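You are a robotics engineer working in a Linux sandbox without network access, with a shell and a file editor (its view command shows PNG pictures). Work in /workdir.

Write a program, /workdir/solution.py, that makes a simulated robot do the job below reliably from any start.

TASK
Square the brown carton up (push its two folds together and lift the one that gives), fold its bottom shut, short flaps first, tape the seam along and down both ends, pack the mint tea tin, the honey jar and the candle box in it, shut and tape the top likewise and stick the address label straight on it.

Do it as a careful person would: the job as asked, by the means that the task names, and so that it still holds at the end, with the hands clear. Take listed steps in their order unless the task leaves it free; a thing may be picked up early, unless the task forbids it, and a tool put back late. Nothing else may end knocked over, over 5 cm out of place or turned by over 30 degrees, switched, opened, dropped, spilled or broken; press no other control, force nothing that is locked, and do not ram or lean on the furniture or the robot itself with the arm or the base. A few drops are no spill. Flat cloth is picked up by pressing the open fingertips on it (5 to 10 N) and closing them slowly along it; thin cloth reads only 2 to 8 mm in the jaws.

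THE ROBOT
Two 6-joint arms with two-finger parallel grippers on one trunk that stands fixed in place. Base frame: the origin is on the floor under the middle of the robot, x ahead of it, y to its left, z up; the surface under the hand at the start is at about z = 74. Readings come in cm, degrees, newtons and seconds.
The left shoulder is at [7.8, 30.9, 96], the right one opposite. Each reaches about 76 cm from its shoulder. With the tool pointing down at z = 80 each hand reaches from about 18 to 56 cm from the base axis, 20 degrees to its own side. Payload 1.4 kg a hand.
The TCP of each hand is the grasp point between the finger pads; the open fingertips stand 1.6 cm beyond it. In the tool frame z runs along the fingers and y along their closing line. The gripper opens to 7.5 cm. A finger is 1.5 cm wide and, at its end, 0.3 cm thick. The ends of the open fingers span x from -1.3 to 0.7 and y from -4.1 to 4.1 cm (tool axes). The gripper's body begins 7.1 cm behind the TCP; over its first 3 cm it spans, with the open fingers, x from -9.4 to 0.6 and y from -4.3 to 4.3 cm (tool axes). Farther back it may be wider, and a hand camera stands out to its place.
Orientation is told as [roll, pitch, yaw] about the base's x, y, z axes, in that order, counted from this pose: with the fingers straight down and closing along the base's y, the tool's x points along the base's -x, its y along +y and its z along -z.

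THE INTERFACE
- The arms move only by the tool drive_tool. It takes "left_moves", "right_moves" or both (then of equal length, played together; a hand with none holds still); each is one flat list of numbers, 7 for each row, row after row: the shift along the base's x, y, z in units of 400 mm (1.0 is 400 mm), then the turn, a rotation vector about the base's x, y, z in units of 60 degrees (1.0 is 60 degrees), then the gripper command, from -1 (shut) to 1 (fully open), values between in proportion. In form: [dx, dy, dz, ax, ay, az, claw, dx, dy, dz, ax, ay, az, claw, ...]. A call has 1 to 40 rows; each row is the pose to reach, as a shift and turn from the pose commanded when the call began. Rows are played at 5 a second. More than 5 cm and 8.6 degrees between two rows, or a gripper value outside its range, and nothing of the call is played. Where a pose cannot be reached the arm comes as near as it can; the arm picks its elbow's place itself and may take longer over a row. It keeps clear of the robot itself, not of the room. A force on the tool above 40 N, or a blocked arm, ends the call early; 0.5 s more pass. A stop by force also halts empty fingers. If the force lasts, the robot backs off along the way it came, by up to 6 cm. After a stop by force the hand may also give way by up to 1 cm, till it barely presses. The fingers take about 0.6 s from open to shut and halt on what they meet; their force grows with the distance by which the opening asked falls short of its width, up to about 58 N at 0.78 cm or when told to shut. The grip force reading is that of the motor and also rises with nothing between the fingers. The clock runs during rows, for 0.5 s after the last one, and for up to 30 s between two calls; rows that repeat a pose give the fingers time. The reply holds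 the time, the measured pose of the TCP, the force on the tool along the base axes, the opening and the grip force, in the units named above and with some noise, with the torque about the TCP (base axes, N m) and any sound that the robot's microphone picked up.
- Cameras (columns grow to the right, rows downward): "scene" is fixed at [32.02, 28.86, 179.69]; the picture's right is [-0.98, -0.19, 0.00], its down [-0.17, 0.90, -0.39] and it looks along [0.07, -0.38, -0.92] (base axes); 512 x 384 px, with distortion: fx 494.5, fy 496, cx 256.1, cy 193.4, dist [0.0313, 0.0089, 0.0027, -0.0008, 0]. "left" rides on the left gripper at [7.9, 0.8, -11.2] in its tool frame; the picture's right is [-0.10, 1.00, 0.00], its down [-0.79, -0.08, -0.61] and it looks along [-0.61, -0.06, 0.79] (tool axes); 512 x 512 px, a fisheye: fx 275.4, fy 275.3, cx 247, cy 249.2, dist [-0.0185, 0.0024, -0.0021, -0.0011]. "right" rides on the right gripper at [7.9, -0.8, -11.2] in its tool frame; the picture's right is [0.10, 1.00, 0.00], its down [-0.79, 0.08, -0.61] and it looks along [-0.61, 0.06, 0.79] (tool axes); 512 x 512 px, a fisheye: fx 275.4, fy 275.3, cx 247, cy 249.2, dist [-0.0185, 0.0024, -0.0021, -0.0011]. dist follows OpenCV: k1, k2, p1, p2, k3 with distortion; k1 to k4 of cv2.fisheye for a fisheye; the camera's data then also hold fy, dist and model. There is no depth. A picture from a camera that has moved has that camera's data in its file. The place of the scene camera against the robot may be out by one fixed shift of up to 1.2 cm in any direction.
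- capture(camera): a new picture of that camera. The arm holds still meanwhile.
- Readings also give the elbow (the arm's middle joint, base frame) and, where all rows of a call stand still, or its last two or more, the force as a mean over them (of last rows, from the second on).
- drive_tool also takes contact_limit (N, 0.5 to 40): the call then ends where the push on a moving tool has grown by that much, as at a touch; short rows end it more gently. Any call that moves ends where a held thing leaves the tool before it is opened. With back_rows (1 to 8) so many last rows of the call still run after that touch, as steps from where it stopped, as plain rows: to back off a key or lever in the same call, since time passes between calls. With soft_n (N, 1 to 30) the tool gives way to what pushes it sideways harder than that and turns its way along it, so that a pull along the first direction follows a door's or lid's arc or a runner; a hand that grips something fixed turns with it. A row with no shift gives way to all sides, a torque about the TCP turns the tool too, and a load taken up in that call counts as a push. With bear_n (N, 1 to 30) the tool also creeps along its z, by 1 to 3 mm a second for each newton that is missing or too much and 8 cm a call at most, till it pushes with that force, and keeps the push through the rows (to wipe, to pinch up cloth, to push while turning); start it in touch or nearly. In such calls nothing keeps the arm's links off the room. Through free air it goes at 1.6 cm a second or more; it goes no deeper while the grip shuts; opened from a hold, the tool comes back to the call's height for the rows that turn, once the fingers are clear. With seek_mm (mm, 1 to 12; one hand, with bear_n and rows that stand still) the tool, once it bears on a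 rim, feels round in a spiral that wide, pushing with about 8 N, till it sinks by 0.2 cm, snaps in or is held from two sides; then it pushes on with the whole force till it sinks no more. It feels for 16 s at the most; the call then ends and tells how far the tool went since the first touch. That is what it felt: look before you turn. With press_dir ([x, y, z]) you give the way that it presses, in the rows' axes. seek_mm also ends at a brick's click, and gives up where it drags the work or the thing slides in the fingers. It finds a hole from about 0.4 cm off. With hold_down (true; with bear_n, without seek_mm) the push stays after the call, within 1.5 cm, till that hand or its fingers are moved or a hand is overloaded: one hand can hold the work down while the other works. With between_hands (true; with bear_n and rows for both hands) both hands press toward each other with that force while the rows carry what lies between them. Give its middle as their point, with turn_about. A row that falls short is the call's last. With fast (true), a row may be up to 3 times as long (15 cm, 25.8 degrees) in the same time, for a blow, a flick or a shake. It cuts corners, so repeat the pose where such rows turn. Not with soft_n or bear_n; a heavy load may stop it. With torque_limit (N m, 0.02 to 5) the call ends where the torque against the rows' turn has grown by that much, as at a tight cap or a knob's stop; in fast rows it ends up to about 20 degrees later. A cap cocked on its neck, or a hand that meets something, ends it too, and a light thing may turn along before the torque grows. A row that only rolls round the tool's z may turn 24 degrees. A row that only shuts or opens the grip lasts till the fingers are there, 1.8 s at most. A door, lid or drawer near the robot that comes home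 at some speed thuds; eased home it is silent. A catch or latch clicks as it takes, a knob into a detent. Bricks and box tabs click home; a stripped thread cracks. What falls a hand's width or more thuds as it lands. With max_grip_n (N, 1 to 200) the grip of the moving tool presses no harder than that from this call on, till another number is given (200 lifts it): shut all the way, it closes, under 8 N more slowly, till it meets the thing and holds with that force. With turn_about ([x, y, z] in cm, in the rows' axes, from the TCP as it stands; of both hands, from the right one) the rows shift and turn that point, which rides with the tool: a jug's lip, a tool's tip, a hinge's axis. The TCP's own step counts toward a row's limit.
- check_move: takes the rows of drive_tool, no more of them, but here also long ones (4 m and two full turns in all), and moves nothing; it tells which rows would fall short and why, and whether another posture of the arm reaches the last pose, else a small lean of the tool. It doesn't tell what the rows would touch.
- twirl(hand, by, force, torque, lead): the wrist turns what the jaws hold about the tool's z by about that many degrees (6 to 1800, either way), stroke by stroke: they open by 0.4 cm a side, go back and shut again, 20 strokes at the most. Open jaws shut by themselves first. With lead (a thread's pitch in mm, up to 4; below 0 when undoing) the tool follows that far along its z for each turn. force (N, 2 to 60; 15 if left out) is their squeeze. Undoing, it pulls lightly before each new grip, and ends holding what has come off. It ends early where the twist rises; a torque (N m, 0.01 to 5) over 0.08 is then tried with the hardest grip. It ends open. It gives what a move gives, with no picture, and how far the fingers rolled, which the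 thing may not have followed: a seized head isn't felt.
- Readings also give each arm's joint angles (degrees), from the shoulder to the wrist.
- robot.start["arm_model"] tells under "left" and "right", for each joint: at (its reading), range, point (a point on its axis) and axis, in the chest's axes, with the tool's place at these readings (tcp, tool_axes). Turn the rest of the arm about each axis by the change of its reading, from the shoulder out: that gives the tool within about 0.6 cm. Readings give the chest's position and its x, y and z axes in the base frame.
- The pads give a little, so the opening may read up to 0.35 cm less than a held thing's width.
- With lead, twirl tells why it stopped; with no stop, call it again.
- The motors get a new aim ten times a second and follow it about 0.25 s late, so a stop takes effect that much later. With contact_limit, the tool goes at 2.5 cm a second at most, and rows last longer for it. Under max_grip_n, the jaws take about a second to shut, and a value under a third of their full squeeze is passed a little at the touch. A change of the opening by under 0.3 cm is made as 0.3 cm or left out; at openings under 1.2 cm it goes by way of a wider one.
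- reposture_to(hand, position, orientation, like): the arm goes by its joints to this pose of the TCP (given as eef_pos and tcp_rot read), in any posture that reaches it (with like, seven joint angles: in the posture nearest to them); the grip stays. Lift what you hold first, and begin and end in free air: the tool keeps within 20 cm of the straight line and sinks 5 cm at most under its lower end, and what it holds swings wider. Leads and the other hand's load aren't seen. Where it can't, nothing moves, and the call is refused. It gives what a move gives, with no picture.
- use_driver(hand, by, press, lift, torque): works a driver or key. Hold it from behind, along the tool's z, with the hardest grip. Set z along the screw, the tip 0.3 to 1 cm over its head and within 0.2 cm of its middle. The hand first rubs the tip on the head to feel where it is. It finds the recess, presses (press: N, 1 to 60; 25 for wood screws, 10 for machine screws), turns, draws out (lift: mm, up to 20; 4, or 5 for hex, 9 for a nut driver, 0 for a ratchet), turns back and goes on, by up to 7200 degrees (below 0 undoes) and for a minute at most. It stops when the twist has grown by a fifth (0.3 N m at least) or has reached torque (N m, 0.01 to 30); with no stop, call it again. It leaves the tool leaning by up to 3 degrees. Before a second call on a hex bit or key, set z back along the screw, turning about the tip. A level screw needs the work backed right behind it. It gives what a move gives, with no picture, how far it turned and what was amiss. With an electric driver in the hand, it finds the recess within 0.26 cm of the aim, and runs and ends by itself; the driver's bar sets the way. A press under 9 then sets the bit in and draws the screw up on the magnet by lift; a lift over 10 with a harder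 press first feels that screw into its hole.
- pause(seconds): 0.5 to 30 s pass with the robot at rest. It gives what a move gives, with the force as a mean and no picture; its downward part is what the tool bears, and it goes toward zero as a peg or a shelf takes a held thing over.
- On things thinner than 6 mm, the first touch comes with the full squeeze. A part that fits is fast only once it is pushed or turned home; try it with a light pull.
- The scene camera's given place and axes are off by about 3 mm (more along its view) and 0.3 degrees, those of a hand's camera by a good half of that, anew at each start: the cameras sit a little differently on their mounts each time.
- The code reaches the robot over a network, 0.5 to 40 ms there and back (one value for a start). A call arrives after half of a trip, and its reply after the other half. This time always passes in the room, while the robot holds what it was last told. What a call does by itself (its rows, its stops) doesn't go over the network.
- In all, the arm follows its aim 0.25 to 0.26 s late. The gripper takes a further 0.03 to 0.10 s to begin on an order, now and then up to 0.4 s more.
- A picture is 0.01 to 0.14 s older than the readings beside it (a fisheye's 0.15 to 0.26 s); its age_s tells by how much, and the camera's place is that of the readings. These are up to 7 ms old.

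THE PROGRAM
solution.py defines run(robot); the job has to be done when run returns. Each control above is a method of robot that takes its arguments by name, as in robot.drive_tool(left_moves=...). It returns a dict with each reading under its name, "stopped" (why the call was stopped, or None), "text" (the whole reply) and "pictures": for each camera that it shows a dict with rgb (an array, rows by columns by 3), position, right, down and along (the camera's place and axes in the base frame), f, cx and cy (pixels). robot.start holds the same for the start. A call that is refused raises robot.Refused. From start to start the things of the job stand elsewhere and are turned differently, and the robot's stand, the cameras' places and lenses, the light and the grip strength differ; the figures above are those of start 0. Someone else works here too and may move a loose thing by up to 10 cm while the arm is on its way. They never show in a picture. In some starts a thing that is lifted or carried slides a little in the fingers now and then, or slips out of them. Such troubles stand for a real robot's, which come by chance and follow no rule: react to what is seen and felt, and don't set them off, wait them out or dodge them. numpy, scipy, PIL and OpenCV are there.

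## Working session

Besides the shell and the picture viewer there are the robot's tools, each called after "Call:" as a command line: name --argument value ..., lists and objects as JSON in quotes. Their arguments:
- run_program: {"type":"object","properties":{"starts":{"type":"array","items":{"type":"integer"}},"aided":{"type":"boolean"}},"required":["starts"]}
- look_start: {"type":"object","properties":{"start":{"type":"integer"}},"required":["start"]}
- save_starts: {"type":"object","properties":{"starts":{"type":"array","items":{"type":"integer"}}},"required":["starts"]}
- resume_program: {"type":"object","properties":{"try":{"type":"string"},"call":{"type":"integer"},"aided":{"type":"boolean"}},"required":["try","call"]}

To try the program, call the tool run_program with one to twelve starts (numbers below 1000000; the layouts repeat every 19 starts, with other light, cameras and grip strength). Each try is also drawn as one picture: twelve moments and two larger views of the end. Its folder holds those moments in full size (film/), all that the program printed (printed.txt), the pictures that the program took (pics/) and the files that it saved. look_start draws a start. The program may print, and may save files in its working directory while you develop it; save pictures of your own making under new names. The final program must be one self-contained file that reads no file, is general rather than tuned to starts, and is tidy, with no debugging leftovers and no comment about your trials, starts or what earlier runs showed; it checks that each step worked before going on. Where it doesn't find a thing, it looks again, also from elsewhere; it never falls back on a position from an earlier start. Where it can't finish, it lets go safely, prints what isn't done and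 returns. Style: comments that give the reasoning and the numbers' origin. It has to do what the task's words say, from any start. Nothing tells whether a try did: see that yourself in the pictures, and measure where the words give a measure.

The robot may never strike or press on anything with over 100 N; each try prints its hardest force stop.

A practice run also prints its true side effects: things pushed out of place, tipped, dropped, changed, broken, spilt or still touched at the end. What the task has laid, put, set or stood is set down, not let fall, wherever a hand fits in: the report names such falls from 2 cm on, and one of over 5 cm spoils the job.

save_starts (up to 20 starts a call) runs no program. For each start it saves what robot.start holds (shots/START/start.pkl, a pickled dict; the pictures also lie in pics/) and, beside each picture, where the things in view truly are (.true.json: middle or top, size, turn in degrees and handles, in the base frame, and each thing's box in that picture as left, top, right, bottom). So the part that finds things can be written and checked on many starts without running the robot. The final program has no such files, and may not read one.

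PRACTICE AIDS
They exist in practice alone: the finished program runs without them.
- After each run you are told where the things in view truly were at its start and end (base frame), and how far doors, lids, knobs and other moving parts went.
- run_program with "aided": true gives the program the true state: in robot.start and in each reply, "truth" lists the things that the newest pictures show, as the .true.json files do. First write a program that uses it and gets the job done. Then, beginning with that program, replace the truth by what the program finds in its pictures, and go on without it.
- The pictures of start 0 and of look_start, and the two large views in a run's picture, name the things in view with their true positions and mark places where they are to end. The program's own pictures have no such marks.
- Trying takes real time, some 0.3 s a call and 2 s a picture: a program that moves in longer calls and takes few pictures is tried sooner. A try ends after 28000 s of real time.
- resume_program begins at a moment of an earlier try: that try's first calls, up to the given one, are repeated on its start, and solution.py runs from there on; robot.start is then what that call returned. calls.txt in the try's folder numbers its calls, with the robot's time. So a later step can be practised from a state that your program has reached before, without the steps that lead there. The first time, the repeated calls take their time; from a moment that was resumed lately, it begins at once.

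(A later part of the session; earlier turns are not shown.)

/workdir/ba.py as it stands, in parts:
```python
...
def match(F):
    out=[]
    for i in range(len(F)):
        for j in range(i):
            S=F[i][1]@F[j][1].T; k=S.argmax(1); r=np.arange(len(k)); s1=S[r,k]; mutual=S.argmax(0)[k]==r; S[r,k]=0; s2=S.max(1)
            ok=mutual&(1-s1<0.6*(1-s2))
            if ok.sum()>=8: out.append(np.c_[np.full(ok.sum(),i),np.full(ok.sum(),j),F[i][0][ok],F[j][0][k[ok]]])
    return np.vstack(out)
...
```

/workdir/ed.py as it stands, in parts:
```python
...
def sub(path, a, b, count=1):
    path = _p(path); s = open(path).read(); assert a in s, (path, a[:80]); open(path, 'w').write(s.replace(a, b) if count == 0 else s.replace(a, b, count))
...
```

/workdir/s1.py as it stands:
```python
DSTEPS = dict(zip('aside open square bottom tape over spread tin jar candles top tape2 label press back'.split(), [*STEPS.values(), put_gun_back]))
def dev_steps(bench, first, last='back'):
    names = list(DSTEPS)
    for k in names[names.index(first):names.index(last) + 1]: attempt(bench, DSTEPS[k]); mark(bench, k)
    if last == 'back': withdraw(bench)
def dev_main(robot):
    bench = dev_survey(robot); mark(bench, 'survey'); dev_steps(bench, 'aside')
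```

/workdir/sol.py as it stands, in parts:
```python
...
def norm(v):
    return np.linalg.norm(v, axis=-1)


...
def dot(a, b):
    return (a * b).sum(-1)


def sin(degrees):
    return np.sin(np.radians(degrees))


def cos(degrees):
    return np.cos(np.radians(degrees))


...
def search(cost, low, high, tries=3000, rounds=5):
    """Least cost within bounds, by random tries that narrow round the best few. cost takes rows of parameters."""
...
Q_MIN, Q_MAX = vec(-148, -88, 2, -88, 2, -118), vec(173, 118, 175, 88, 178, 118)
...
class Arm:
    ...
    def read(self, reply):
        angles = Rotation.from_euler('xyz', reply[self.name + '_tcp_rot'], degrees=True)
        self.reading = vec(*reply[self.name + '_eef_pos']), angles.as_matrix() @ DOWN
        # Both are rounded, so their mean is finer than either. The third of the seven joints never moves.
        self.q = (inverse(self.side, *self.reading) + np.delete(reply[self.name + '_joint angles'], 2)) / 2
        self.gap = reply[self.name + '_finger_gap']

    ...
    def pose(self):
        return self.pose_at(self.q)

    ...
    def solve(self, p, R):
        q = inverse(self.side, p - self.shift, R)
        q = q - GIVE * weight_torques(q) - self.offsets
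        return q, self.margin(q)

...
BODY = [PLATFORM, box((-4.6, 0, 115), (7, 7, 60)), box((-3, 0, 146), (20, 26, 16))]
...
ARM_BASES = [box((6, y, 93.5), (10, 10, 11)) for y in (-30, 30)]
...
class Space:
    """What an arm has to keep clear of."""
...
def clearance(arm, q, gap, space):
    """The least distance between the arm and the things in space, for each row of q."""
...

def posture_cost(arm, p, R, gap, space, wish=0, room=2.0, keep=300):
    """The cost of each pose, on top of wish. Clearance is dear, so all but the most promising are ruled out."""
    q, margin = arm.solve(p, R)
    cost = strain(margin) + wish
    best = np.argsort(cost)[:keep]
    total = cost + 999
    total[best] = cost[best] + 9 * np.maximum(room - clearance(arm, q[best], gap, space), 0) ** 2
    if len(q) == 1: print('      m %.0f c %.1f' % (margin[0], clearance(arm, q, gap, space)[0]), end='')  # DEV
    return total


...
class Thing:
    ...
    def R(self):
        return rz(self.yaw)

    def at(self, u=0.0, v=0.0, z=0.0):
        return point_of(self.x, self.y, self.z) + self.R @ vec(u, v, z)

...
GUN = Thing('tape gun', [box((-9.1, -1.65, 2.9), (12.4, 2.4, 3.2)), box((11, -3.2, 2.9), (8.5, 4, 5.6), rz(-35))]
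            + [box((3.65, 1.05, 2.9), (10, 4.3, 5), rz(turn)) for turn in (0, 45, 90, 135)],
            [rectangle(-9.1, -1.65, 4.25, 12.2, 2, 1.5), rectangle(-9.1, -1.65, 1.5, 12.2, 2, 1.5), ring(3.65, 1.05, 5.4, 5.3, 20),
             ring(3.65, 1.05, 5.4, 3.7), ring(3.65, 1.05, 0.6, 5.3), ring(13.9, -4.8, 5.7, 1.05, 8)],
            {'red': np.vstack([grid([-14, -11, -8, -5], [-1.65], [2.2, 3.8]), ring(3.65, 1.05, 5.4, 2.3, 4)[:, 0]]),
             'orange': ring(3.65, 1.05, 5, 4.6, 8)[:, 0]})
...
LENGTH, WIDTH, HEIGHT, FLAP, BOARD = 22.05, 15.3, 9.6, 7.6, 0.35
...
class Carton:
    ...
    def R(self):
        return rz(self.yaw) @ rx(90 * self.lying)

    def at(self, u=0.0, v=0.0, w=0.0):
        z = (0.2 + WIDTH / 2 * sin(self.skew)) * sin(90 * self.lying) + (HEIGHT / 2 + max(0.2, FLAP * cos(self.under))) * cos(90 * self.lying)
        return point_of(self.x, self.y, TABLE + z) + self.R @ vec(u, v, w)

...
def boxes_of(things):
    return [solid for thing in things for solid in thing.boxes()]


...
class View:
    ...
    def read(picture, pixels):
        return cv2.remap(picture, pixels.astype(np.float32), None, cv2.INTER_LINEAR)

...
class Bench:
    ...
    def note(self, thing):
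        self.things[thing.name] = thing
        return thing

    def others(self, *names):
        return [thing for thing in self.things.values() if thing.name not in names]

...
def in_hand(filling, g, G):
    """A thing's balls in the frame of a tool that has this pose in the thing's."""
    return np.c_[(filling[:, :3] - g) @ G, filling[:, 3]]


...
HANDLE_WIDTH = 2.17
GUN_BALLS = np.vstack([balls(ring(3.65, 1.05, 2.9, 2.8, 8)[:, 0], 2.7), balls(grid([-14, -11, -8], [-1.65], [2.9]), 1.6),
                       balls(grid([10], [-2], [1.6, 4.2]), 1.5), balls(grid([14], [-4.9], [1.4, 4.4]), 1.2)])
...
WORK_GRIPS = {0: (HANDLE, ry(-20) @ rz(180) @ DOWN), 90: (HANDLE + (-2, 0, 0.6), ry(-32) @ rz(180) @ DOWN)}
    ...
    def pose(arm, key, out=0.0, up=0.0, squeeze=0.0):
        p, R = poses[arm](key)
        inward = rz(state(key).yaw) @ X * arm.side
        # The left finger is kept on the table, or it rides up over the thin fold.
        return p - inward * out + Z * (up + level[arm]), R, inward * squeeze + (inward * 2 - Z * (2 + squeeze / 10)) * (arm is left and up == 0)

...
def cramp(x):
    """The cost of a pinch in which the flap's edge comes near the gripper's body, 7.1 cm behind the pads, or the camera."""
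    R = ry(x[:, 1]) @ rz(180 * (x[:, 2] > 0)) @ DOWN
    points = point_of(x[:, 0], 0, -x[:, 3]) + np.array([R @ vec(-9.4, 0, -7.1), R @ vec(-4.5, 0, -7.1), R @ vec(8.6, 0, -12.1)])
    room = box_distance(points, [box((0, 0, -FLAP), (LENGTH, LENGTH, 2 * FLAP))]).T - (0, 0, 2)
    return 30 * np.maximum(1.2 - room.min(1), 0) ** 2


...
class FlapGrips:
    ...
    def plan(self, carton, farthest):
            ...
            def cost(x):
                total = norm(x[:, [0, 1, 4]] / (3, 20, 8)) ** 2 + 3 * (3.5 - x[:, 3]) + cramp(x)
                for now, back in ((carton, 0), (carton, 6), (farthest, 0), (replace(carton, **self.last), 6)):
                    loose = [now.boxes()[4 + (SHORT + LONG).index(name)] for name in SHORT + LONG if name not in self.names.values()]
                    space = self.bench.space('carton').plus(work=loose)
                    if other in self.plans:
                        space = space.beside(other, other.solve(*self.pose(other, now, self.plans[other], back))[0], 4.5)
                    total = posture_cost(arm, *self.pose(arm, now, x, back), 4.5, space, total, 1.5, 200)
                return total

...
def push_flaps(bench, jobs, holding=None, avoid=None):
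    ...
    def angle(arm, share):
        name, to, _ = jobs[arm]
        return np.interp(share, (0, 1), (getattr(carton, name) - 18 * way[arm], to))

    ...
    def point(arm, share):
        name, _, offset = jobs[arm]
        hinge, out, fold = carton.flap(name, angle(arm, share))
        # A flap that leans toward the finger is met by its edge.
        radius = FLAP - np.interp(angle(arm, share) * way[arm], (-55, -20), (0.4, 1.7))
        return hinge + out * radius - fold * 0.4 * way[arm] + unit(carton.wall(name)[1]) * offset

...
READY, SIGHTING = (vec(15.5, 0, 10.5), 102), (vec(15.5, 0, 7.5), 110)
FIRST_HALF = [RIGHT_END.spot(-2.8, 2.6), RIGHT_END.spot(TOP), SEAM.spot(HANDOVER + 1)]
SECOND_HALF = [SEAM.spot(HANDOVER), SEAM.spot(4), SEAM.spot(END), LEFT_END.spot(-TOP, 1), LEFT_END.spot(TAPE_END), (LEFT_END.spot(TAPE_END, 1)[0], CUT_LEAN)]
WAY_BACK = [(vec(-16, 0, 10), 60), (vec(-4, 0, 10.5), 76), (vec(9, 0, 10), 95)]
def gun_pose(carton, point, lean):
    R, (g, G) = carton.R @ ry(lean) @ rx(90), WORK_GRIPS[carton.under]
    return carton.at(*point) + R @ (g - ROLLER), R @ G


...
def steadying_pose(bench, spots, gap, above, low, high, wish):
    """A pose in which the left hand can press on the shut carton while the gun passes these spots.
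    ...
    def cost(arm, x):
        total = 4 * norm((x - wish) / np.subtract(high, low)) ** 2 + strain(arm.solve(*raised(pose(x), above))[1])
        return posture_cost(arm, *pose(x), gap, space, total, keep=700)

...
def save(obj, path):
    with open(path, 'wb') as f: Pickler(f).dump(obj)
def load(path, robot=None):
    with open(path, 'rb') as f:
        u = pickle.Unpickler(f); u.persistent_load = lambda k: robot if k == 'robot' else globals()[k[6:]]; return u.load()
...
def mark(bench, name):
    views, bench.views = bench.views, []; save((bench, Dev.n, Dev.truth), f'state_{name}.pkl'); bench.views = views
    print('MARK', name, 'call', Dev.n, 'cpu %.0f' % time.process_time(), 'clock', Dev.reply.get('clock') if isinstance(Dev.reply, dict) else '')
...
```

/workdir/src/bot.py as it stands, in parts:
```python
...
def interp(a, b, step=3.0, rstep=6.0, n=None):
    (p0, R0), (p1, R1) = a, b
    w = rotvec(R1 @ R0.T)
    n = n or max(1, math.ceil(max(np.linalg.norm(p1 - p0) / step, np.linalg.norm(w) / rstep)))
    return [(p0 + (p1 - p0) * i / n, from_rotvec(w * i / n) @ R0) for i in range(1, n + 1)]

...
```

```bash
cd /workdir && cat > /tmp/q.py <<'E'
import re, glob, numpy as np
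rows=[]
for f in sorted(glob.glob('runs/1[01]*/out.txt')):
    L=open(f,errors='ignore').read().split('\n'); plan=None; th0=None; last=''
    for l in L:
        m=re.search(r'hand take the carton by its flap (\w+) \[(.*?)\]',l)
        if m: plan=m[1],[float(v) for v in m[2].split()]
        elif plan and l.startswith('[') and ' gap ' in l and len(plan[1])==6:
            g=lambda s,k:(re.search(k,s) or [0,'?'])[1]
            x=plan[1]; s=1 if (x[1]>0)==(x[2]>0) else -1
            rows.append((s*abs(x[1]),f"{f[5:-8]:12s} {plan[0][0]} turn {s*abs(x[1]):4.0f} d {x[3]} bend {x[4]:3.0f} th {g(last,'th=(.d+)'.replace('.d',chr(92)+'d'))}->{g(l,'th=([0-9]+)')} t {g(last,' t([0-9]+)')}->{g(l,' t([0-9]+)')} gap {g(l,'gap ([0-9.]+)')}")); plan=None
        if l.startswith('['): last=l
seen=set()
for _,r in sorted(rows):
    if ' t 90' not in r and ' t 89' not in r and 'th 8' not in r and r[4:] not in seen: print(r); seen.add(r[4:])
E
python3 /tmp/q.py | tail -48; python3 -c "
from PIL import Image
Image.open('runs/117_start52/pics/239_left.png').save('v/a.png')"
```

```text
113_start45  r turn   -4 d 3.2 bend  48 th 54->2 t 0->31 gap 0.29
109_start7   r turn   -3 d 3.3 bend  48 th 54->2 t 0->30 gap 0.3
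117_start41  r turn   -2 d 2.9 bend  37 th 54->12 t 0->25 gap 0.3
117_start64  r turn   -1 d 3.0 bend  48 th 52->2 t 0->30 gap 0.3
102_start7   r turn   -1 d 3.2 bend  48 th 52->2 t 0->30 gap 0.3
102_start18  r turn    0 d 3.3 bend  40 th 53->2 t 0->28 gap 0.3
116_start39  r turn    1 d 3.5 bend  48 th 49->59 t 27->86 gap 0.29
113_start47  r turn    2 d 3.4 bend  48 th 55->2 t 0->31 gap 0.3
117_start40  r turn    2 d 3.5 bend  44 th 52->2 t 0->30 gap 0.29
109_start3   r turn    2 d 3.4 bend  38 th 54->13 t 0->25 gap 0.29
117_start51  r turn    2 d 3.4 bend  44 th 53->4 t 0->30 gap 0.28
102_start9   r turn    2 d 3.2 bend  48 th 55->2 t 0->31 gap 0.29
111_start37  r turn    2 d 3.5 bend  35 th 53->13 t 0->24 gap 0.29
111_start30  r turn    3 d 3.3 bend  45 th 53->2 t 0->30 gap 0.3
109_start9   r turn    4 d 2.9 bend  48 th 54->2 t 0->31 gap 0.29
111_start31  r turn    4 d 3.4 bend  43 th 52->2 t 0->31 gap 0.29
109_start1   l turn   44 d 3.5 bend  45 th 52->2 t 0->32 gap 0.29
102_start0   l turn   45 d 3.5 bend  37 th 52->12 t 0->23 gap 0.29
102_start1   l turn   46 d 3.4 bend  47 th 51->2 t 0->30 gap 0.29
102_start3   l turn   47 d 3.5 bend  35 th 53->16 t ?->? gap 0.29
109_start2   l turn   48 d 3.3 bend  43 th 52->4 t 0->30 gap 0.3
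113_start38  l turn   48 d 3.4 bend  37 th 51->14 t ?->? gap 0.28
113_start39  l turn   48 d 3.5 bend  48 th 48->2 t 0->29 gap 0.3
109_start0   l turn   48 d 3.5 bend  37 th 54->15 t ?->? gap 0.29
102_start2   l turn   49 d 3.3 bend  48 th 49->2 t 0->29 gap 0.3
109_start4   l turn   49 d 3.5 bend  40 th 54->9 t ?->? gap 0.3
102_start4   l turn   49 d 3.5 bend  43 th 53->3 t ?->? gap 0.3
109_start6   l turn   50 d 3.4 bend  29 th 49->27 t ?->? gap 0.29
102_start6   l turn   50 d 3.5 bend  28 th 53->30 t ?->? gap 0.31
111_start24  l turn   50 d 3.5 bend  25 th 55->37 t 0->10 gap 0.3
111_start27  l turn   50 d 3.2 bend  43 th 52->3 t 0->30 gap 0.3
111_start29  l turn   50 d 3.4 bend  32 th 54->23 t 0->19 gap 0.29
117_start42  l turn   50 d 3.4 bend  39 th 55->12 t ?->? gap 0.29
117_start44  l turn   50 d 2.7 bend  29 th 53->27 t ?->? gap 0.29
117_start52  l turn   50 d 3.5 bend  48 th 54->2 t 0->31 gap 0.3
117_start58  l turn   50 d 3.4 bend  48 th 52->2 t 0->31 gap 0.29
```

View /workdir/v/a.png

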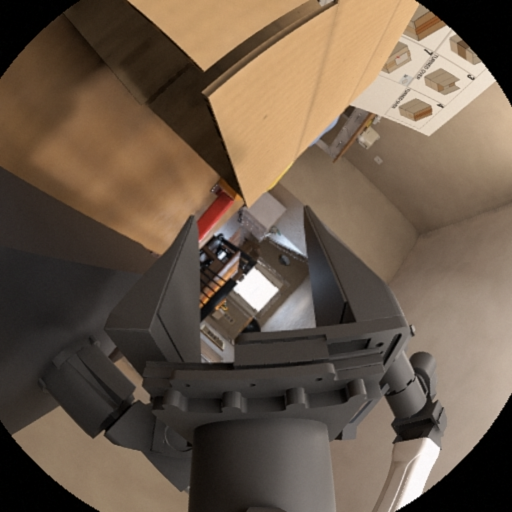

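```bash
cd /workdir && cat > /tmp/q.py <<'E'
import sys; sys.path.insert(0,'.')
from sol import *
import sol
for st in ('square','top'):
    bench,_,_=load(f'runs/117_start40/state_{st}.pkl'); arm=bench.right
    c=bench.carton; arm.held=in_hand(GUN_BALLS,*WORK_GRIPS[c.under]); space=Space(BODY+boxes_of(bench.others('carton',GUN.name)))
    print(st,c.under)
    for x,y in ((38.5,-20.3),(36.5,-20.3),(40.5,-20.3),(38.5,-18.3),(38.5,-22.3)):
      out=[]
      for yaw in range(-68,-44,4):
        k=replace(c,x=x,y=y,yaw=yaw); S=[READY,*FIRST_HALF,*SECOND_HALF]
        q=[arm.solve(*gun_pose(k,*s)) for s in S]
        out.append('%d: m%.0f c%.1f b%.0f'%(yaw,min(m for _,m in q),min(clearance(arm,a,HANDLE_WIDTH,space)[0] for a,_ in q),dot(ARM_BASES[1][0]-k.at(),k.R[:,1])))
      print(x,y,' | '.join(out))
E
python3 /tmp/q.py; grep -a "LOOK carton" runs/117_start40/out.txt | awk '{print $3,$4,$5}' | tail -22 | head -16 | tr '\n' ';'; echo; for s in 40 41 42 44 51 52 58 64; do echo -n "$s: "; awk '/place carton/{p=$3" "$4" "$5; printf "\n    P %s:", p} /LOOK carton/{if($5!=l)printf " %s", $5; l=$5} /SIGHT/{printf " SIGHT"}' runs/117_start$s/out.txt | grep SIGHT | sed 's/SIGHT.*//' | cut -c1-100 | tr '\n' ' '; echo; done
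```

```text
square 0
38.5 -20.3 -68: m15 c6.4 b-11 | -64: m17 c5.0 b-7 | -60: m17 c4.2 b-3 | -56: m16 c3.1 b1 | -52: m15 c2.5 b5 | -48: m12 c1.3 b10
36.5 -20.3 -68: m13 c5.0 b-9 | -64: m14 c3.6 b-5 | -60: m15 c2.6 b-1 | -56: m15 c1.4 b3 | -52: m15 c0.5 b7 | -48: m14 c-1.0 b11
40.5 -20.3 -68: m18 c7.0 b-13 | -64: m19 c6.4 b-9 | -60: m18 c5.5 b-5 | -56: m17 c4.6 b-0 | -52: m16 c3.1 b4 | -48: m2 c1.6 b8
38.5 -18.3 -68: m15 c6.5 b-12 | -64: m16 c5.0 b-8 | -60: m18 c3.8 b-4 | -56: m17 c2.9 b0 | -52: m16 c2.1 b4 | -48: m15 c1.3 b8
38.5 -22.3 -68: m16 c6.4 b-11 | -64: m17 c5.3 b-6 | -60: m16 c4.3 b-2 | -56: m15 c3.7 b2 | -52: m14 c2.5 b7 | -48: m-1 c1.3 b11
top 90
38.5 -20.3 -68: m15 c2.1 b-11 | -64: m15 c2.1 b-7 | -60: m16 c2.0 b-3 | -56: m10 c2.0 b1 | -52: m-21 c0.8 b5 | -48: m-21 c-0.5 b10
36.5 -20.3 -68: m14 c2.1 b-9 | -64: m14 c2.0 b-5 | -60: m15 c2.0 b-1 | -56: m15 c0.5 b3 | -52: m3 c-1.0 b7 | -48: m-21 c-2.4 b11
40.5 -20.3 -68: m16 c2.2 b-13 | -64: m16 c2.1 b-9 | -60: m17 c2.1 b-5 | -56: m-5 c1.0 b-0 | -52: m-21 c0.7 b4 | -48: m-21 c-0.5 b8
38.5 -18.3 -68: m15 c2.1 b-12 | -64: m15 c2.1 b-8 | -60: m15 c2.1 b-4 | -56: m16 c1.8 b0 | -52: m3 c0.3 b4 | -48: m-21 c-0.9 b8
38.5 -22.3 -68: m15 c2.1 b-11 | -64: m15 c2.0 b-6 | -60: m15 c2.0 b-2 | -56: m-8 c2.0 b2 | -52: m-21 c0.9 b7 | -48: m-21 c-0.3 b11
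36.4 -13.6 -55.7;36.6 -13.3 -55.6;36.6 -13.9 -55.8;36.3 -13.8 -56.0;36.4 -13.6 -56.1;37.7 -12.8 -48.4;37.6 -12.9 -48.1;38.2 -20.3 -60.2;38.0 -20.3 -59.7;37.6 -20.6 -63.2;37.6 -20.5 -63.3;37.4 -20.7 -62.8;37.5 -20.7 -63.2;37.5 -20.9 -62.9;37.9 -21.0 -63.1;37.9 -21.0 -63.3;
40:     P 37.8 -21.6 -54.1: -54.9      P 38.5 -20.7 -56.9: -62.6 -65.3 -65.0 -58.5 -58.1  
41:     P 38.0 -21.1 -56.1: -55.4      P 38.5 -20.1 -56.5: -54.4 -57.8 -58.5  
42:     P 38.2 -21.2 -56.0: -59.3 -54.8 -56.1      P 39.6 -19.8 -56.3: -58.7 -58.0 -57.8 -59.3 -59.8  
44:     P 37.9 -21.1 -55.9: -54.9 -55.8 -54.9 -54.6 -54.9      P 37.8 -20.1 -56.9: -58.2 -58.7  
51:     P 38.1 -21.0 -55.9: -56.0      P 38.5 -21.1 -57.3: -56.0  
52:     P 37.0 -21.4 -56.1: -55.4      P 37.2 -22.1 -58.6: -59.4 -58.4 -57.8  
58:     P 36.9 -23.6 -59.8: -58.8      P 37.8 -24.4 -60.9: -62.3  
64:     P 38.1 -22.2 -57.5: -56.7      P 37.5 -24.2 -60.0: -50.8 -58.4 -58.1  
```

```bash
cd /workdir && cat > /tmp/e.py <<'E'
from ed import *
sub('c_plan.py', '''def posture_cost(''', '''def digging(R):
    """Cost of pressing down hard: with their flat side toward the card, the thin fingertips dig into it and get caught."""
    return 300 * np.maximum(abs(R[..., 2, 1]) - 0.45, 0) ** 2


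def posture_cost(''')
sub('k_tape.py', '''        return posture_cost(arm, *pose(x), gap, space, total, keep=700)''', '''        return posture_cost(arm, *pose(x), gap, space, total + digging(pose(x)[1]), keep=700)''')
sub('j_flaps.py', '''        # A flap that leans toward the finger is met by its edge.
        radius = FLAP - np.interp(angle(arm, share) * way[arm], (-55, -20), (0.4, 1.7))
''', '''        # A flap that leans toward the finger is met by its edge. Outward, the finger leaps ahead when the crease breaks.
        radius = FLAP - np.interp(angle(arm, share) * way[arm], (-55, -20, 5, 40), (0.4, 1.7, 1.7, 1.7 if way[arm] > 0 else 2.7))
''')
sub('i_square.py', '''                total = norm(x[:, [0, 1, 4]] / (3, 20, 8)) ** 2 + 3 * (3.5 - x[:, 3]) + cramp(x)
''', '''                total = norm(x[:, [0, 1, 4]] / (3, 20, 8)) ** 2 + 3 * (3.5 - x[:, 3]) + cramp(x)
                # A flap that cannot give way blocks the jaws' rack, which crosses the gap 5.3 cm behind the pads.
                total += 30 * np.maximum(x[:, 3] + 0.6 - 5.3 * cos(x[:, 1]), 0) ** 2
''')
E
PYTHONPATH=. python3 /tmp/e.py; python3 build.py s1.py; cat > /tmp/q.py <<'E'
import sys, io, contextlib; sys.path.insert(0,'.')
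from sol import *
import sol
from multiprocessing import Pool
bench,_,_=load(f'runs/117_start40/state_top.pkl'); arm=bench.right
c=bench.carton; arm.held=in_hand(GUN_BALLS,*WORK_GRIPS[c.under]); bench.things.pop(GUN.name); space=Space(BODY+boxes_of(bench.others('carton',GUN.name)))
def f(a):
    x,y,yaw=a; k=bench.note(replace(c,x=x,y=y,yaw=yaw)); S=[READY,*FIRST_HALF,*SECOND_HALF]
    q=[arm.solve(*gun_pose(k,*s)) for s in S]; o=io.StringIO()
    with contextlib.redirect_stdout(o), suppress(Trouble):
        steadying_pose(bench, SECOND_HALF + WAY_BACK[:2], 0, 4, (-8, 5.2, -120, 10, -180), (4, 6, 30, 75, 180), (-5, 5.5, -45, 30, 0))
    return 'm%3.0f c%4.1f L%-3s'%(min(m for _,m in q),min(clearance(arm,a,HANDLE_WIDTH,space)[0] for a,_ in q),o.getvalue().split()[-1])
yaws=range(-70,-52,3); print(list(yaws))
with Pool() as P:
  for x,y in ((36.5,-18),(38.5,-18),(41,-18),(36.5,-21),(38.5,-21),(41,-21),(36.5,-25),(38.5,-25),(41,-25)):
    print(x,y,' | '.join(P.map(f,[(x,y,w) for w in yaws])))
E
nproc; time python3 /tmp/q.py; grep -n "WORK_GRIPS" -B6 -A2 p/h_gun.py | head -30
```

```text
2
[-70, -67, -64, -61, -58, -55]
36.5 -18 m 14 c 1.3 L264 | m 14 c 2.1 L148 | m 14 c 2.1 L62  | m 15 c 2.1 L20  | m 15 c 1.2 L8   | m 15 c 0.1 L1  
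38.5 -18 m 15 c 2.1 L355 | m 15 c 2.1 L206 | m 15 c 2.1 L95  | m 15 c 2.1 L29  | m 16 c 2.1 L18  | m 16 c 1.3 L2  
41 -18 m 15 c 2.6 L346 | m 16 c 2.3 L221 | m 16 c 2.1 L139 | m 17 c 1.8 L69  | m 17 c 0.8 L31  | m  4 c-0.3 L7  
36.5 -21 m 14 c 2.1 L204 | m 14 c 2.0 L90  | m 14 c 2.0 L33  | m 15 c 2.0 L6   | m 15 c 1.2 L1   | m 12 c 0.1 L0  
38.5 -21 m 15 c 2.1 L246 | m 15 c 2.1 L146 | m 15 c 2.1 L51  | m 15 c 2.0 L12  | m 14 c 2.0 L3   | m -1 c 1.8 L1  
41 -21 m 16 c 2.5 L289 | m 16 c 2.2 L170 | m 17 c 2.1 L71  | m 15 c 2.1 L27  | m -1 c 1.4 L7   | m-21 c 0.9 L2  
36.5 -25 m 14 c 2.0 L92  | m 14 c 2.0 L22  | m 15 c 2.0 L4   | m 10 c 2.0 L1   | m -7 c 1.3 L1   | m-21 c 0.1 L0  
38.5 -25 m 15 c 2.0 L132 | m 15 c 2.0 L38  | m 14 c 2.0 L8   | m -1 c 2.0 L2   | m-21 c 2.0 L1   | m-21 c 2.0 L0  
41 -25 m 16 c 2.5 L178 | m 16 c 2.2 L88  | m  1 c 2.1 L20  | m-21 c 2.0 L3   | m-21 c 2.0 L1   | m-21 c 2.0 L1  
76-                       balls(grid([10], [-2], [1.6, 4.2]), 1.5), balls(grid([14], [-4.9], [1.4, 4.4]), 1.2)])
77-# Only with the hand's camera toward the roller does the wrist have the range for a whole seam. As the gun lies at first,
78-# the wrist cannot turn that far, so it is first laid aside at another angle with the plain grip.
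79-# The work grips go by the angle of the flaps underneath: once they are shut, the carton is lower and the hand has to lean more.
80-# It then grips nearer to the handle's end, which its body would meet.
81-PLAIN_GRIP = HANDLE, ry(-18) @ DOWN
82:WORK_GRIPS = {0: (HANDLE, ry(-20) @ rz(180) @ DOWN), 90: (HANDLE + (-2, 0, 0.6), ry(-32) @ rz(180) @ DOWN)}
83-
84-
--
110-    """Lays the gun out of the way of the flat carton's next place, and so that it can be taken up for work."""
111-    arm, gun = bench.right, bench.homes[GUN.name]
112-    room = np.vstack([GUN_BALLS + (0, 0, 0, 2), GUN_BALLS * (1, 1, 0, 0)])
113-
114-    def awkward(places):
115-        guns = replace(gun, x=places[:, 0], y=places[:, 1], yaw=places[:, 2])
116:        margins = [arm.solve(guns.at(*g) + up * Z, guns.R @ G)[1] for g, G in (PLAIN_GRIP, *WORK_GRIPS.values()) for up in (0, 8)]
117-        near = box_distance(guns.placed(GUN_BALLS[:, :3]), flat.boxes()[:4]) - GUN_BALLS[:, 3]
118-        return 3 * strain(np.min(margins, 0)) + 2 * np.maximum(8 - near.min(1), 0) ** 2
real	0m37.753s
user	1m6.382s
sys	0m0.413s
```

```bash
cd /workdir && cat > /tmp/q.py <<'E'
import re, glob, numpy as np
for f in sorted(glob.glob('runs/11[37]*/out.txt')):
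    L=open(f,errors='ignore').read().split('\n'); T={}; on=False; seq=[]; mark=''
    for l in L:
        if l.startswith('MARK'): mark=l.split()[1]
        m=re.search(r'tips (\w+) cost (\d+) (.*)',l)
        if m: T[m[1]]=int(m[2]),np.array(eval(m[3]))
        m=re.match(r'\[(\d+)\] l (\S+) (\S+) (79.0|86.[345]) e (\S+) (\S+) (\S+) .*\| r (\S+) (\S+) (79.0|86.[345]) e (\S+) (\S+) (\S+) .* y(-?\d+)',l)
        if m:
            v=[float(x) for x in m.groups()]; d=np.subtract(v[7:9],v[1:3])
            if 22.5<np.hypot(*d)<24: seq.append((v[0],np.degrees(np.arctan2(d[1],d[0])),v[13],v[6],v[12])); continue
        if len(seq)>3:
            a=np.radians(seq[-1][1]); R=np.array([[np.cos(a),np.sin(a),0],[-np.sin(a),np.cos(a),0],[0,0,1]])
            s=lambda k,i:' '.join('%4.1f'%x for x in (R@T[k][1][i])[:2])
            print(f[5:-8].replace('start',''),mark[:4],int(seq[0][0]),'turn %3.0f err0 %3.0f err1 %3.0f'%(seq[-1][1]-seq[0][1],(seq[0][2]-seq[0][1]+90)%180-90,(seq[-1][2]-seq[-1][1]+90)%180-90),'| L c%2d'%T['left'][0],s('left',1),'z%4.1f'%seq[-1][3],'| R c%2d'%T['right'][0],s('right',1),'z%4.1f'%seq[-1][4])
        seq=[]
E
python3 /tmp/q.py; cat > /tmp/q2.py <<'E'
import sys; sys.path.insert(0,'.')
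from sol import *
bench,_,_=load(f'runs/117_start40/state_top.pkl'); arm=bench.right
print(Q_MIN,Q_MAX)
for yaw in (-58,-55):
  k=replace(bench.carton,x=38.5,y=-21,yaw=yaw)
  for s in [READY,SIGHTING,*FIRST_HALF,*SECOND_HALF]:
    q,m=arm.solve(*gun_pose(k,*s))
    if m<25: print(yaw,s,q,'%.0f'%m)
E
python3 /tmp/q2.py
```

```text
113_38 top 1262 turn   0 err0  -0 err1  -0 | L c 0  0.7 -0.7 z-0.0 | R c 0 -0.3  0.1 z 0.3
113_47 top 1272 turn -13 err0  -2 err1  -2 | L c 7  0.7 -0.3 z 0.1 | R c 7 -0.4  0.7 z 0.2
117_40 top 1202 turn  -8 err0  -1 err1  -5 | L c14  0.6 -0.5 z-0.0 | R c10 -0.3  0.1 z 0.2
117_40 top 1250 turn   7 err0  -4 err1 -11 | L c 2  0.7 -0.4 z-0.3 | R c 5 -0.3  0.7 z 1.0
117_40 top 1314 turn   7 err0  -2 err1  -9 | L c 2  0.8 -0.4 z-0.1 | R c 5 -0.3  0.7 z 0.7
117_40 top 1352 turn  10 err0  -2 err1 -12 | L c 2  0.7 -0.5 z 0.1 | R c 7 -0.3  0.7 z 0.7
117_40 top 1414 turn   6 err0  -4 err1 -11 | L c 2  0.8 -0.4 z-0.0 | R c 5 -0.4  0.5 z 0.6
117_40 top 1454 turn  12 err0  -2 err1  -7 | L c 2  0.7 -0.5 z 0.4 | R c 8 -0.3  0.7 z 0.4
117_41 top 1264 turn  -3 err0  -0 err1  -2 | L c25  0.6 -0.0 z-0.0 | R c 8 -0.3  0.4 z 1.0
117_42 bott 569 turn   3 err0   1 err1   2 | L c 4  0.8 -0.1 z 0.5 | R c 4 -0.3  0.4 z 0.1
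117_42 top 1315 turn   3 err0  -2 err1  -4 | L c 4  0.8 -0.6 z 0.2 | R c 6 -0.3  0.1 z 0.4
117_42 top 1359 turn   3 err0  -3 err1  -7 | L c 4  0.6 -0.3 z 0.5 | R c 9 -0.3  0.7 z 0.5
117_44 bott 555 turn  -1 err0   1 err1   1 | L c 3  0.9 -0.1 z 0.5 | R c 6 -0.3  0.4 z-0.2
117_44 bott 595 turn  -0 err0   2 err1   4 | L c 5  0.6  0.0 z 1.6 | R c 8 -0.4  0.7 z 0.5
117_44 tape 810 turn  -6 err0  -0 err1   1 | L c 3  0.8 -0.6 z 1.2 | R c 5 -0.4  0.7 z 0.6
117_44 top 1405 turn  -2 err0  -2 err1  -4 | L c 4  0.8 -0.4 z 0.2 | R c 7 -0.3  0.7 z 0.0
117_52 top 1415 turn   0 err0  -3 err1  -2 | L c 3  0.8 -0.4 z 0.3 | R c 5 -0.3  0.4 z 0.4
117_58 top 1317 turn  -9 err0  -1 err1  -3 | L c 3  0.8 -0.4 z 0.4 | R c 7 -0.4  0.5 z 0.9
117_64 top 1192 turn  -8 err0  -3 err1  -1 | L c28  0.7 -0.3 z 0.5 | R c10 -0.4  0.7 z 0.2
[-148.  -88.    2.  -88.    2. -118.] [173. 118. 175.  88. 178. 118.]
-58 (array([15.5,  0. , 10.5]), 102) [-28.   23.5  61.   60.4  37.6 -38.2] 24
-58 (array([15.5,  0. ,  7.5]), 110) [-30.9  34.   54.8  64.1  32.8 -39.4] 20
-58 (array([15. ,  0. , -2.8]), np.float64(124.0)) [-34.3  55.7  49.3  63.3  26.  -42.4] 14
-58 (array([12.4,  0. ,  5.1]), np.float64(118.0)) [-31.5  36.6  60.8  61.5  29.2 -37.9] 23
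-58 (array([-11.2,   0. ,   6.3]), np.float64(38.0)) [ 84.6   7.1 112.5  28.6 158.3   1.3] 18
-58 (array([-13.4,   0. ,   5.1]), np.float64(36.0)) [ 87.5  15.  106.8  33.6 160.7   7.3] 16
-58 (array([-12.4,  -0. ,  -1.5]), np.float64(36.0)) [ 86.5  19.3 118.2  15.6 160.3   4.8] 16
-55 (array([15.5,  0. , 10.5]), 102) [-26.8  27.8  54.2  65.   36.6 -40.7] 19
-55 (array([15.5,  0. ,  7.5]), 110) [-29.5  39.6  45.3  70.4  32.2 -42. ] 10
-55 (array([15. ,  0. , -2.8]), np.float64(124.0)) [-32.6  63.5  34.2  73.2  25.9 -45.3] -1
-55 (array([12.4,  0. ,  5.1]), np.float64(118.0)) [-30.   41.7  51.9  67.8  28.8 -40.9] 16
-55 (array([-11.2,   0. ,   6.3]), np.float64(38.0)) [ 86.5   3.2 117.2  25.5 157.8  -1.1] 19
-55 (array([-13.4,   0. ,   5.1]), np.float64(36.0)) [ 89.6  11.1 112.1  30.1 160.3   5. ] 16
-55 (array([-12.4,  -0. ,  -1.5]), np.float64(36.0)) [ 88.6  15.9 123.4  11.6 159.9   2.4] 17
```

```bash
cd /workdir && grep -a -E "^\[(120[0-9]|121[0-8]|1220|125[0-9]|126[02])\]" runs/117_start40/out.txt | sed -E 's/(rb|[lrfB]t|th)=[0-9]+ //g; s/ 79.0//g' | cut -c1-150; cat p/e_things.py | sed -n 1,175p
```

```text
[1200] r 47.0 -22.8 e 0.2 0.1 -0.1 F -4 1 1 | 43.8 -7.4 y-48 t90
[1202] l 29.8 -4.3 e -0.2 0.0 0.0 F -7 9 2 | r 45.6 -21.3 e -0.0 -0.3 0.2 F 9 -6 -2 | 43.9 -7.5 y-48 t90
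[1204] l 30.1 -5.4 e -0.0 0.5 0.0 F -9 12 5 | r 45.6 -22.7 e -0.3 -0.1 0.0 F 8 -6 -2 | 44.0 -9.2 y-53 t90
[1206] l 30.5 -6.4 e 0.2 0.5 -0.1 F -8 11 3 | r 45.5 -24.1 e -0.3 -0.2 0.1 F 6 -4 -2 | 44.4 -10.8 y-56 t90
[1208] l 30.9 -7.5 e 0.1 0.3 -0.1 F -7 11 2 | r 45.5 -25.5 e -0.1 -0.2 0.1 F 5 -5 -1 | 44.6 -12.2 y-57 t90
[1210] l 31.2 -8.5 e 0.1 0.2 -0.1 F -7 11 3 | r 45.4 -26.9 e 0.3 0.0 0.2 F -3 -4 2 | 44.9 -13.5 y-58 t90
[1212] l 31.6 -9.6 e -0.1 0.1 -0.0 F -7 10 3 | r 45.4 -28.3 e 0.2 -0.1 0.2 F -3 -3 0 | 45.0 -14.8 y-58 t90
[1214] l 32.0 -10.7 e -0.1 0.1 -0.0 F -6 10 3 | r 45.3 -29.7 e 0.1 -0.0 0.2 F -3 -3 1 | 45.3 -16.2 y-60 t90
[1216] l 32.0 -10.7 e -0.1 0.1 -0.0 F -7 12 2 | r 45.3 -29.7 e 0.0 -0.0 0.2 F -2 -4 2 | 45.3 -16.2 y-60 t90
[1218] l 32.0 -10.7 e -0.1 0.1 -0.0 F -7 11 4 | r 45.3 -29.7 e 0.0 -0.0 0.2 F -2 -3 0 | 45.3 -16.2 y-60 t90
[1220] l 30.8 -9.0 e -0.2 0.1 -0.1 F 2 -3 -3 | r 46.4 -31.4 e -0.0 -0.4 0.1 F -6 2 1 | 45.3 -16.2 y-60 t90
[1250] l 32.2 -10.3 e 0.4 0.3 -0.1 F -4 6 2 | r 44.2 -30.2 e 0.0 -0.2 1.0 F 6 -8 -2 | 44.9 -16.8 y-63 t90
[1252] l 32.1 -10.5 e 0.7 0.5 -0.1 F -5 9 3 | r 44.9 -29.9 e -0.1 -0.2 1.0 F -0 -4 3 | 44.9 -16.8 y-63 t90
[1254] l 32.0 -10.7 e 0.7 0.7 -0.1 F -5 10 3 | r 45.5 -29.6 e -0.2 -0.2 1.0 F -0 -4 1 | 44.9 -16.8 y-63 t90
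[1256] l 31.9 -11.0 e 0.6 0.8 -0.2 F -5 11 4 | r 46.1 -29.3 e -0.1 -0.1 1.0 F -1 -4 2 | 44.9 -16.8 y-63 t90
[1258] l 31.9 -11.0 e 0.4 0.6 -0.2 F -5 10 4 | r 46.1 -29.3 e 0.1 -0.2 1.1 F -2 -2 2 | 44.9 -16.9 y-63 t90
[1260] l 31.9 -11.0 e 0.2 0.5 -0.3 F -5 9 3 | r 46.1 -29.3 e 0.1 -0.1 1.0 F -2 -3 1 | 44.9 -16.9 y-63 t90
[1262] l 30.6 -9.4 e 0.0 0.5 -0.6 F 2 -1 -4 | r 47.3 -30.9 e 0.2 -0.7 1.2 F -4 3 2 | 44.9 -16.9 y-63 t90
# ---------------------------------------------------------------- what the things look like

# Colours as brightness, log(red/green) and log(green/blue), each against the table's, as the pictures show them.
TINTS = {'red': (-0.35, 0.72, -0.13), 'crimson': (-0.35, 0.58, -0.33), 'orange': (-0.2, 0.2, 0.48), 'gold': (0.05, -0.08, 0.33),
         'green': (-0.85, -0.5, 0), 'white': (0.45, -0.21, -0.28), 'black': (-0.5, -0.22, -0.31), 'wood': (0, 0, 0)}
TINT_SPREAD = vec(0.45, 0.14, 0.18)


def rectangle(u, v, z, length, width, step=2.5):
    """Points along a level rectangle and its direction there, as an array of (point, direction)."""
    corners = vec(u, v, z) + vec((-1, -1, 0), (1, -1, 0), (1, 1, 0), (-1, 1, 0)) * vec(length, width, 0) / 2
    marks = []
    for a, b in zip(corners, np.roll(corners, -1, 0)):
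        count = max(1, round(norm(b - a) / step))
        marks += [(a + (b - a) * t, unit(b - a)) for t in (np.arange(count) + 0.5) / count]
    return np.array(marks)


def ring(u, v, z, radius, count=14):
    turns = rz(np.arange(count) * 360 / count)
    return np.stack([vec(u, v, z) + turns[..., 0] * radius, turns[..., 1]], 1)


def posts(length, width, *heights):
    return np.array([(point, Z) for point in grid([-length / 2, length / 2], [-width / 2, width / 2], heights)])


def point_of(x, y, z):
    return np.stack(np.broadcast_arrays(x, y, z), -1)


@dataclass
class Thing:
    """A rigid thing, in its own frame: u along it, v across it and the height above the table.

    Its place may be given by arrays, for as many places at once.
    """
    name: str
    solids: list       # boxes that fill it
    marks: list        # its sharp edges, as (point, direction)
    spots: dict        # colour: points that show this colour from most sides
    x: float = 0
    y: float = 0
    yaw: float = 0
    z: float = TABLE

    @property
    def R(self):
        return rz(self.yaw)

    def at(self, u=0.0, v=0.0, z=0.0):
        return point_of(self.x, self.y, self.z) + self.R @ vec(u, v, z)

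    def placed(self, points):
        return self.at()[..., None, :] + points @ np.swapaxes(self.R, -1, -2)

    def boxes(self):
        return [(self.at(*centre), self.R @ R, half) for centre, R, half in self.solids]

    def edges(self, pick=slice(None)):
        marks = np.vstack(self.marks)[pick]
        return self.placed(marks[:, 0]), marks[:, 1] @ np.swapaxes(self.R, -1, -2)


# All sizes are measured in the pictures. The goods stand on the tray's floor, 0.6 cm above the table.
TIN = Thing('mint tea tin', [box((0, 0, 4), (5, 5, 6.8))],
            [rectangle(0, 0, 7.35, 4.9, 4.9, 1.3), rectangle(0, 0, 6.2, 5, 5), rectangle(0, 0, 0.6, 4.8, 4.8), posts(4.8, 4.8, 2, 3.5, 5)],
            {'green': grid([-1.9, 1.9], [-1.9, 1.9], [1.3, 5.3]), 'gold': grid([-1.5, 1.5], [-1.5, 1.5], [7.3])})
JAR = Thing('honey jar', [box((0, 0, 3.8), (4.5, 4.5, 6.4), rz(turn)) for turn in (0, 45)],
            [ring(0, 0, 7, 2.35), ring(0, 0, 5.8, 2.45), ring(0, 0, 0.6, 2.45)],
            {'gold': ring(0, 0, 7, 1.7, 8)[:, 0], 'orange': ring(0, 0, 5, 2.3, 6)[:, 0]})
CANDLES = Thing('candle box', [box((0, 0, 3.1), (9, 4.6, 5))],
                [rectangle(0, 0, 5.6, 9, 4.6, 1.5), rectangle(0, 0, 0.6, 9, 4.6), posts(9, 4.6, 1.8, 3.1, 4.4)],
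                {'crimson': grid([-3.7, -1.2, 1.2, 3.7], [-1.6, 1.6], [1.5, 5])})
TRAY = Thing('tray', [box((0, 0, 0.7), (22, 14, 1.4))], [rectangle(0, 0, 0.8, 21.3, 13.4, 1.5)], {})
# The label lies on its feeder and stands 2.4 cm out over its near end.
LABEL = Thing('label', [box((2.6, 0, 3.7), (11.8, 12, 7.4)), box((0, 0, 7.3), (11.4, 7.6, 0.3))], [rectangle(0, 0, 7.5, 11.4, 7.6, 1)],
              {'white': grid([-5.2, -1.5, 2, 5.2], [-3.3, 3.3], [7.5]), 'black': grid([0, 3.5, 7.2], [-4.9, 4.9], [4, 7.3])})
STUCK_LABEL = Thing('label on the carton', [], [rectangle(0, 0, 0, 11.4, 7.6, 1)], {'white': LABEL.spots['white'] * (1, 1, 0)})
# The tape gun lies on its side: handle, roll and roller.
GUN = Thing('tape gun', [box((-9.1, -1.65, 2.9), (12.4, 2.4, 3.2)), box((11, -3.2, 2.9), (8.5, 4, 5.6), rz(-35))]
            + [box((3.65, 1.05, 2.9), (10, 4.3, 5), rz(turn)) for turn in (0, 45, 90, 135)],
            [rectangle(-9.1, -1.65, 4.25, 12.2, 2, 1.5), rectangle(-9.1, -1.65, 1.5, 12.2, 2, 1.5), ring(3.65, 1.05, 5.4, 5.3, 20),
             ring(3.65, 1.05, 5.4, 3.7), ring(3.65, 1.05, 0.6, 5.3), ring(13.9, -4.8, 5.7, 1.05, 8)],
            {'red': np.vstack([grid([-14, -11, -8, -5], [-1.65], [2.2, 3.8]), ring(3.65, 1.05, 5.4, 2.3, 4)[:, 0]]),
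             'orange': ring(3.65, 1.05, 5, 4.6, 8)[:, 0]})
# The leaflet leans back on its stand; its place is the middle of its foot.
LEAFLET = Thing('leaflet', [box(ry(30.6) @ Z * 15.2, (1, 42, 30.6), ry(30.6))], [rectangle(-15.4, 0, 0, 30, 41.9) @ ry(120.6).T], {})

# The carton between the middle planes of its board.
LENGTH, WIDTH, HEIGHT, FLAP, BOARD = 22.05, 15.3, 9.6, 7.6, 0.35
FLAT = 3.5             # the angle between its walls as it lies flat
SHORT, LONG = ('left', 'right'), ('near', 'far')
# Points on its panels' edges: the panel, how far along each of its two sides, and which side the edge runs along.
# The hinges are left to the walls, and the corners to the long walls.
CARTON_MARKS = np.array([(panel, s, t, 1) for panel in range(12) for t in (1, -1)[:1 + (panel < 4)]
                         for s in np.linspace(-0.85, 0.85, 5 if panel % 4 < 2 else 7)]
                        + [(panel, s, t, 2) for panel in range(2, 12) for s in (1, -1) for t in (-0.6, 0, 0.6)])


@dataclass
class Carton:
    """u runs to its right end, v to its far wall and w to the end that is up. Lying, that end faces the robot.

    Its place and angles may be given by arrays, for as many cartons at once.
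    """
    x: float
    y: float
    yaw: float
    skew: float = 90       # the angle between its walls
    left: float = 0        # the flaps at the end that is up: 0 in line with their walls and 90 shut
    right: float = 0
    near: float = 0
    far: float = 0
    under: float = 0       # all flaps at the other end
    lying: float = 0       # 1 on its near wall, 0 on its end, and between these while it is turned
    taped: bool = False    # whether the end that is up is taped shut
    contents: tuple = ()   # boxes that fill what is packed, in its own frame
    name = 'carton'
    spots = {}

    @property
    def R(self):
        return rz(self.yaw) @ rx(90 * self.lying)

    def at(self, u=0.0, v=0.0, w=0.0):
        z = (0.2 + WIDTH / 2 * sin(self.skew)) * sin(90 * self.lying) + (HEIGHT / 2 + max(0.2, FLAP * cos(self.under))) * cos(90 * self.lying)
        return point_of(self.x, self.y, TABLE + z) + self.R @ vec(u, v, w)

    def slid(self, u):
        return replace(self, x=self.x + u * cos(self.yaw), y=self.y + u * sin(self.yaw))

    def wall(self, name):
        """The middle of a wall, half its length as a vector, and its inward normal."""
        R = self.R
        along, across = R[..., 0] * LENGTH / 2, apply(R, rz(self.skew)[..., 0]) * WIDTH / 2
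        side = -1 if name in ('left', 'near') else 1
        if name in SHORT:
            return self.at() + side * along, across, side * unit(np.cross(R[..., 2], across))
        return self.at() + side * across, along, -side * R[..., 1]

    def flap(self, name, angle, end=1):
        """The middle of a flap's hinge, the flap's direction from there, and the direction in which it folds."""
        middle, _, inward = self.wall(name)
        up, angle = end * self.R[..., 2], np.asarray(angle)[..., None]
        # The short flaps fold in under the long ones, so their hinges lie a board's thickness lower.
        return middle + up * (HEIGHT / 2 - 0.4 * (name in SHORT)), up * cos(angle) + inward * sin(angle), inward * cos(angle) - up * sin(angle)

    def panels(self):
        """The walls, the upper flaps and the other flaps, each as its middle and half of each of its sides."""
        walls, flaps = [], {1: [], -1: []}
        for name in SHORT + LONG:
            middle, along, _ = self.wall(name)
            walls += [middle, along, self.R[..., 2] * (HEIGHT / 2 - 0.4 * (name in SHORT))]
            for end, angle in ((1, getattr(self, name)), (-1, self.under)):
                hinge, out, _ = self.flap(name, angle, end)
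                flaps[end] += [hinge + out * FLAP / 2, along - unit(along) * 0.2, out * FLAP / 2]
        vectors = np.stack(np.broadcast_arrays(*walls, *flaps[1], *flaps[-1]), -2)
        return vectors.reshape(*vectors.shape[:-2], 12, 3, 3)

    def boxes(self):
        board = [(middle, np.column_stack([unit(a), unit(b), unit(np.cross(a, b))]), vec(norm(a), norm(b), BOARD / 2))
                 for middle, a, b in self.panels()]
        return board + [(self.at(*centre), self.R @ R, half) for centre, R, half in self.contents]

    def edges(self, pick=slice(None)):
        panel, s, t, way = CARTON_MARKS[pick].T
        panels, panel = self.panels(), panel.astype(int)
        points = panels[..., panel, 0, :] + s[:, None] * panels[..., panel, 1, :] + t[:, None] * panels[..., panel, 2, :]
        return points, unit(panels)[..., panel, way.astype(int), :]


def boxes_of(things):
    return [solid for thing in things for solid in thing.boxes()]
```

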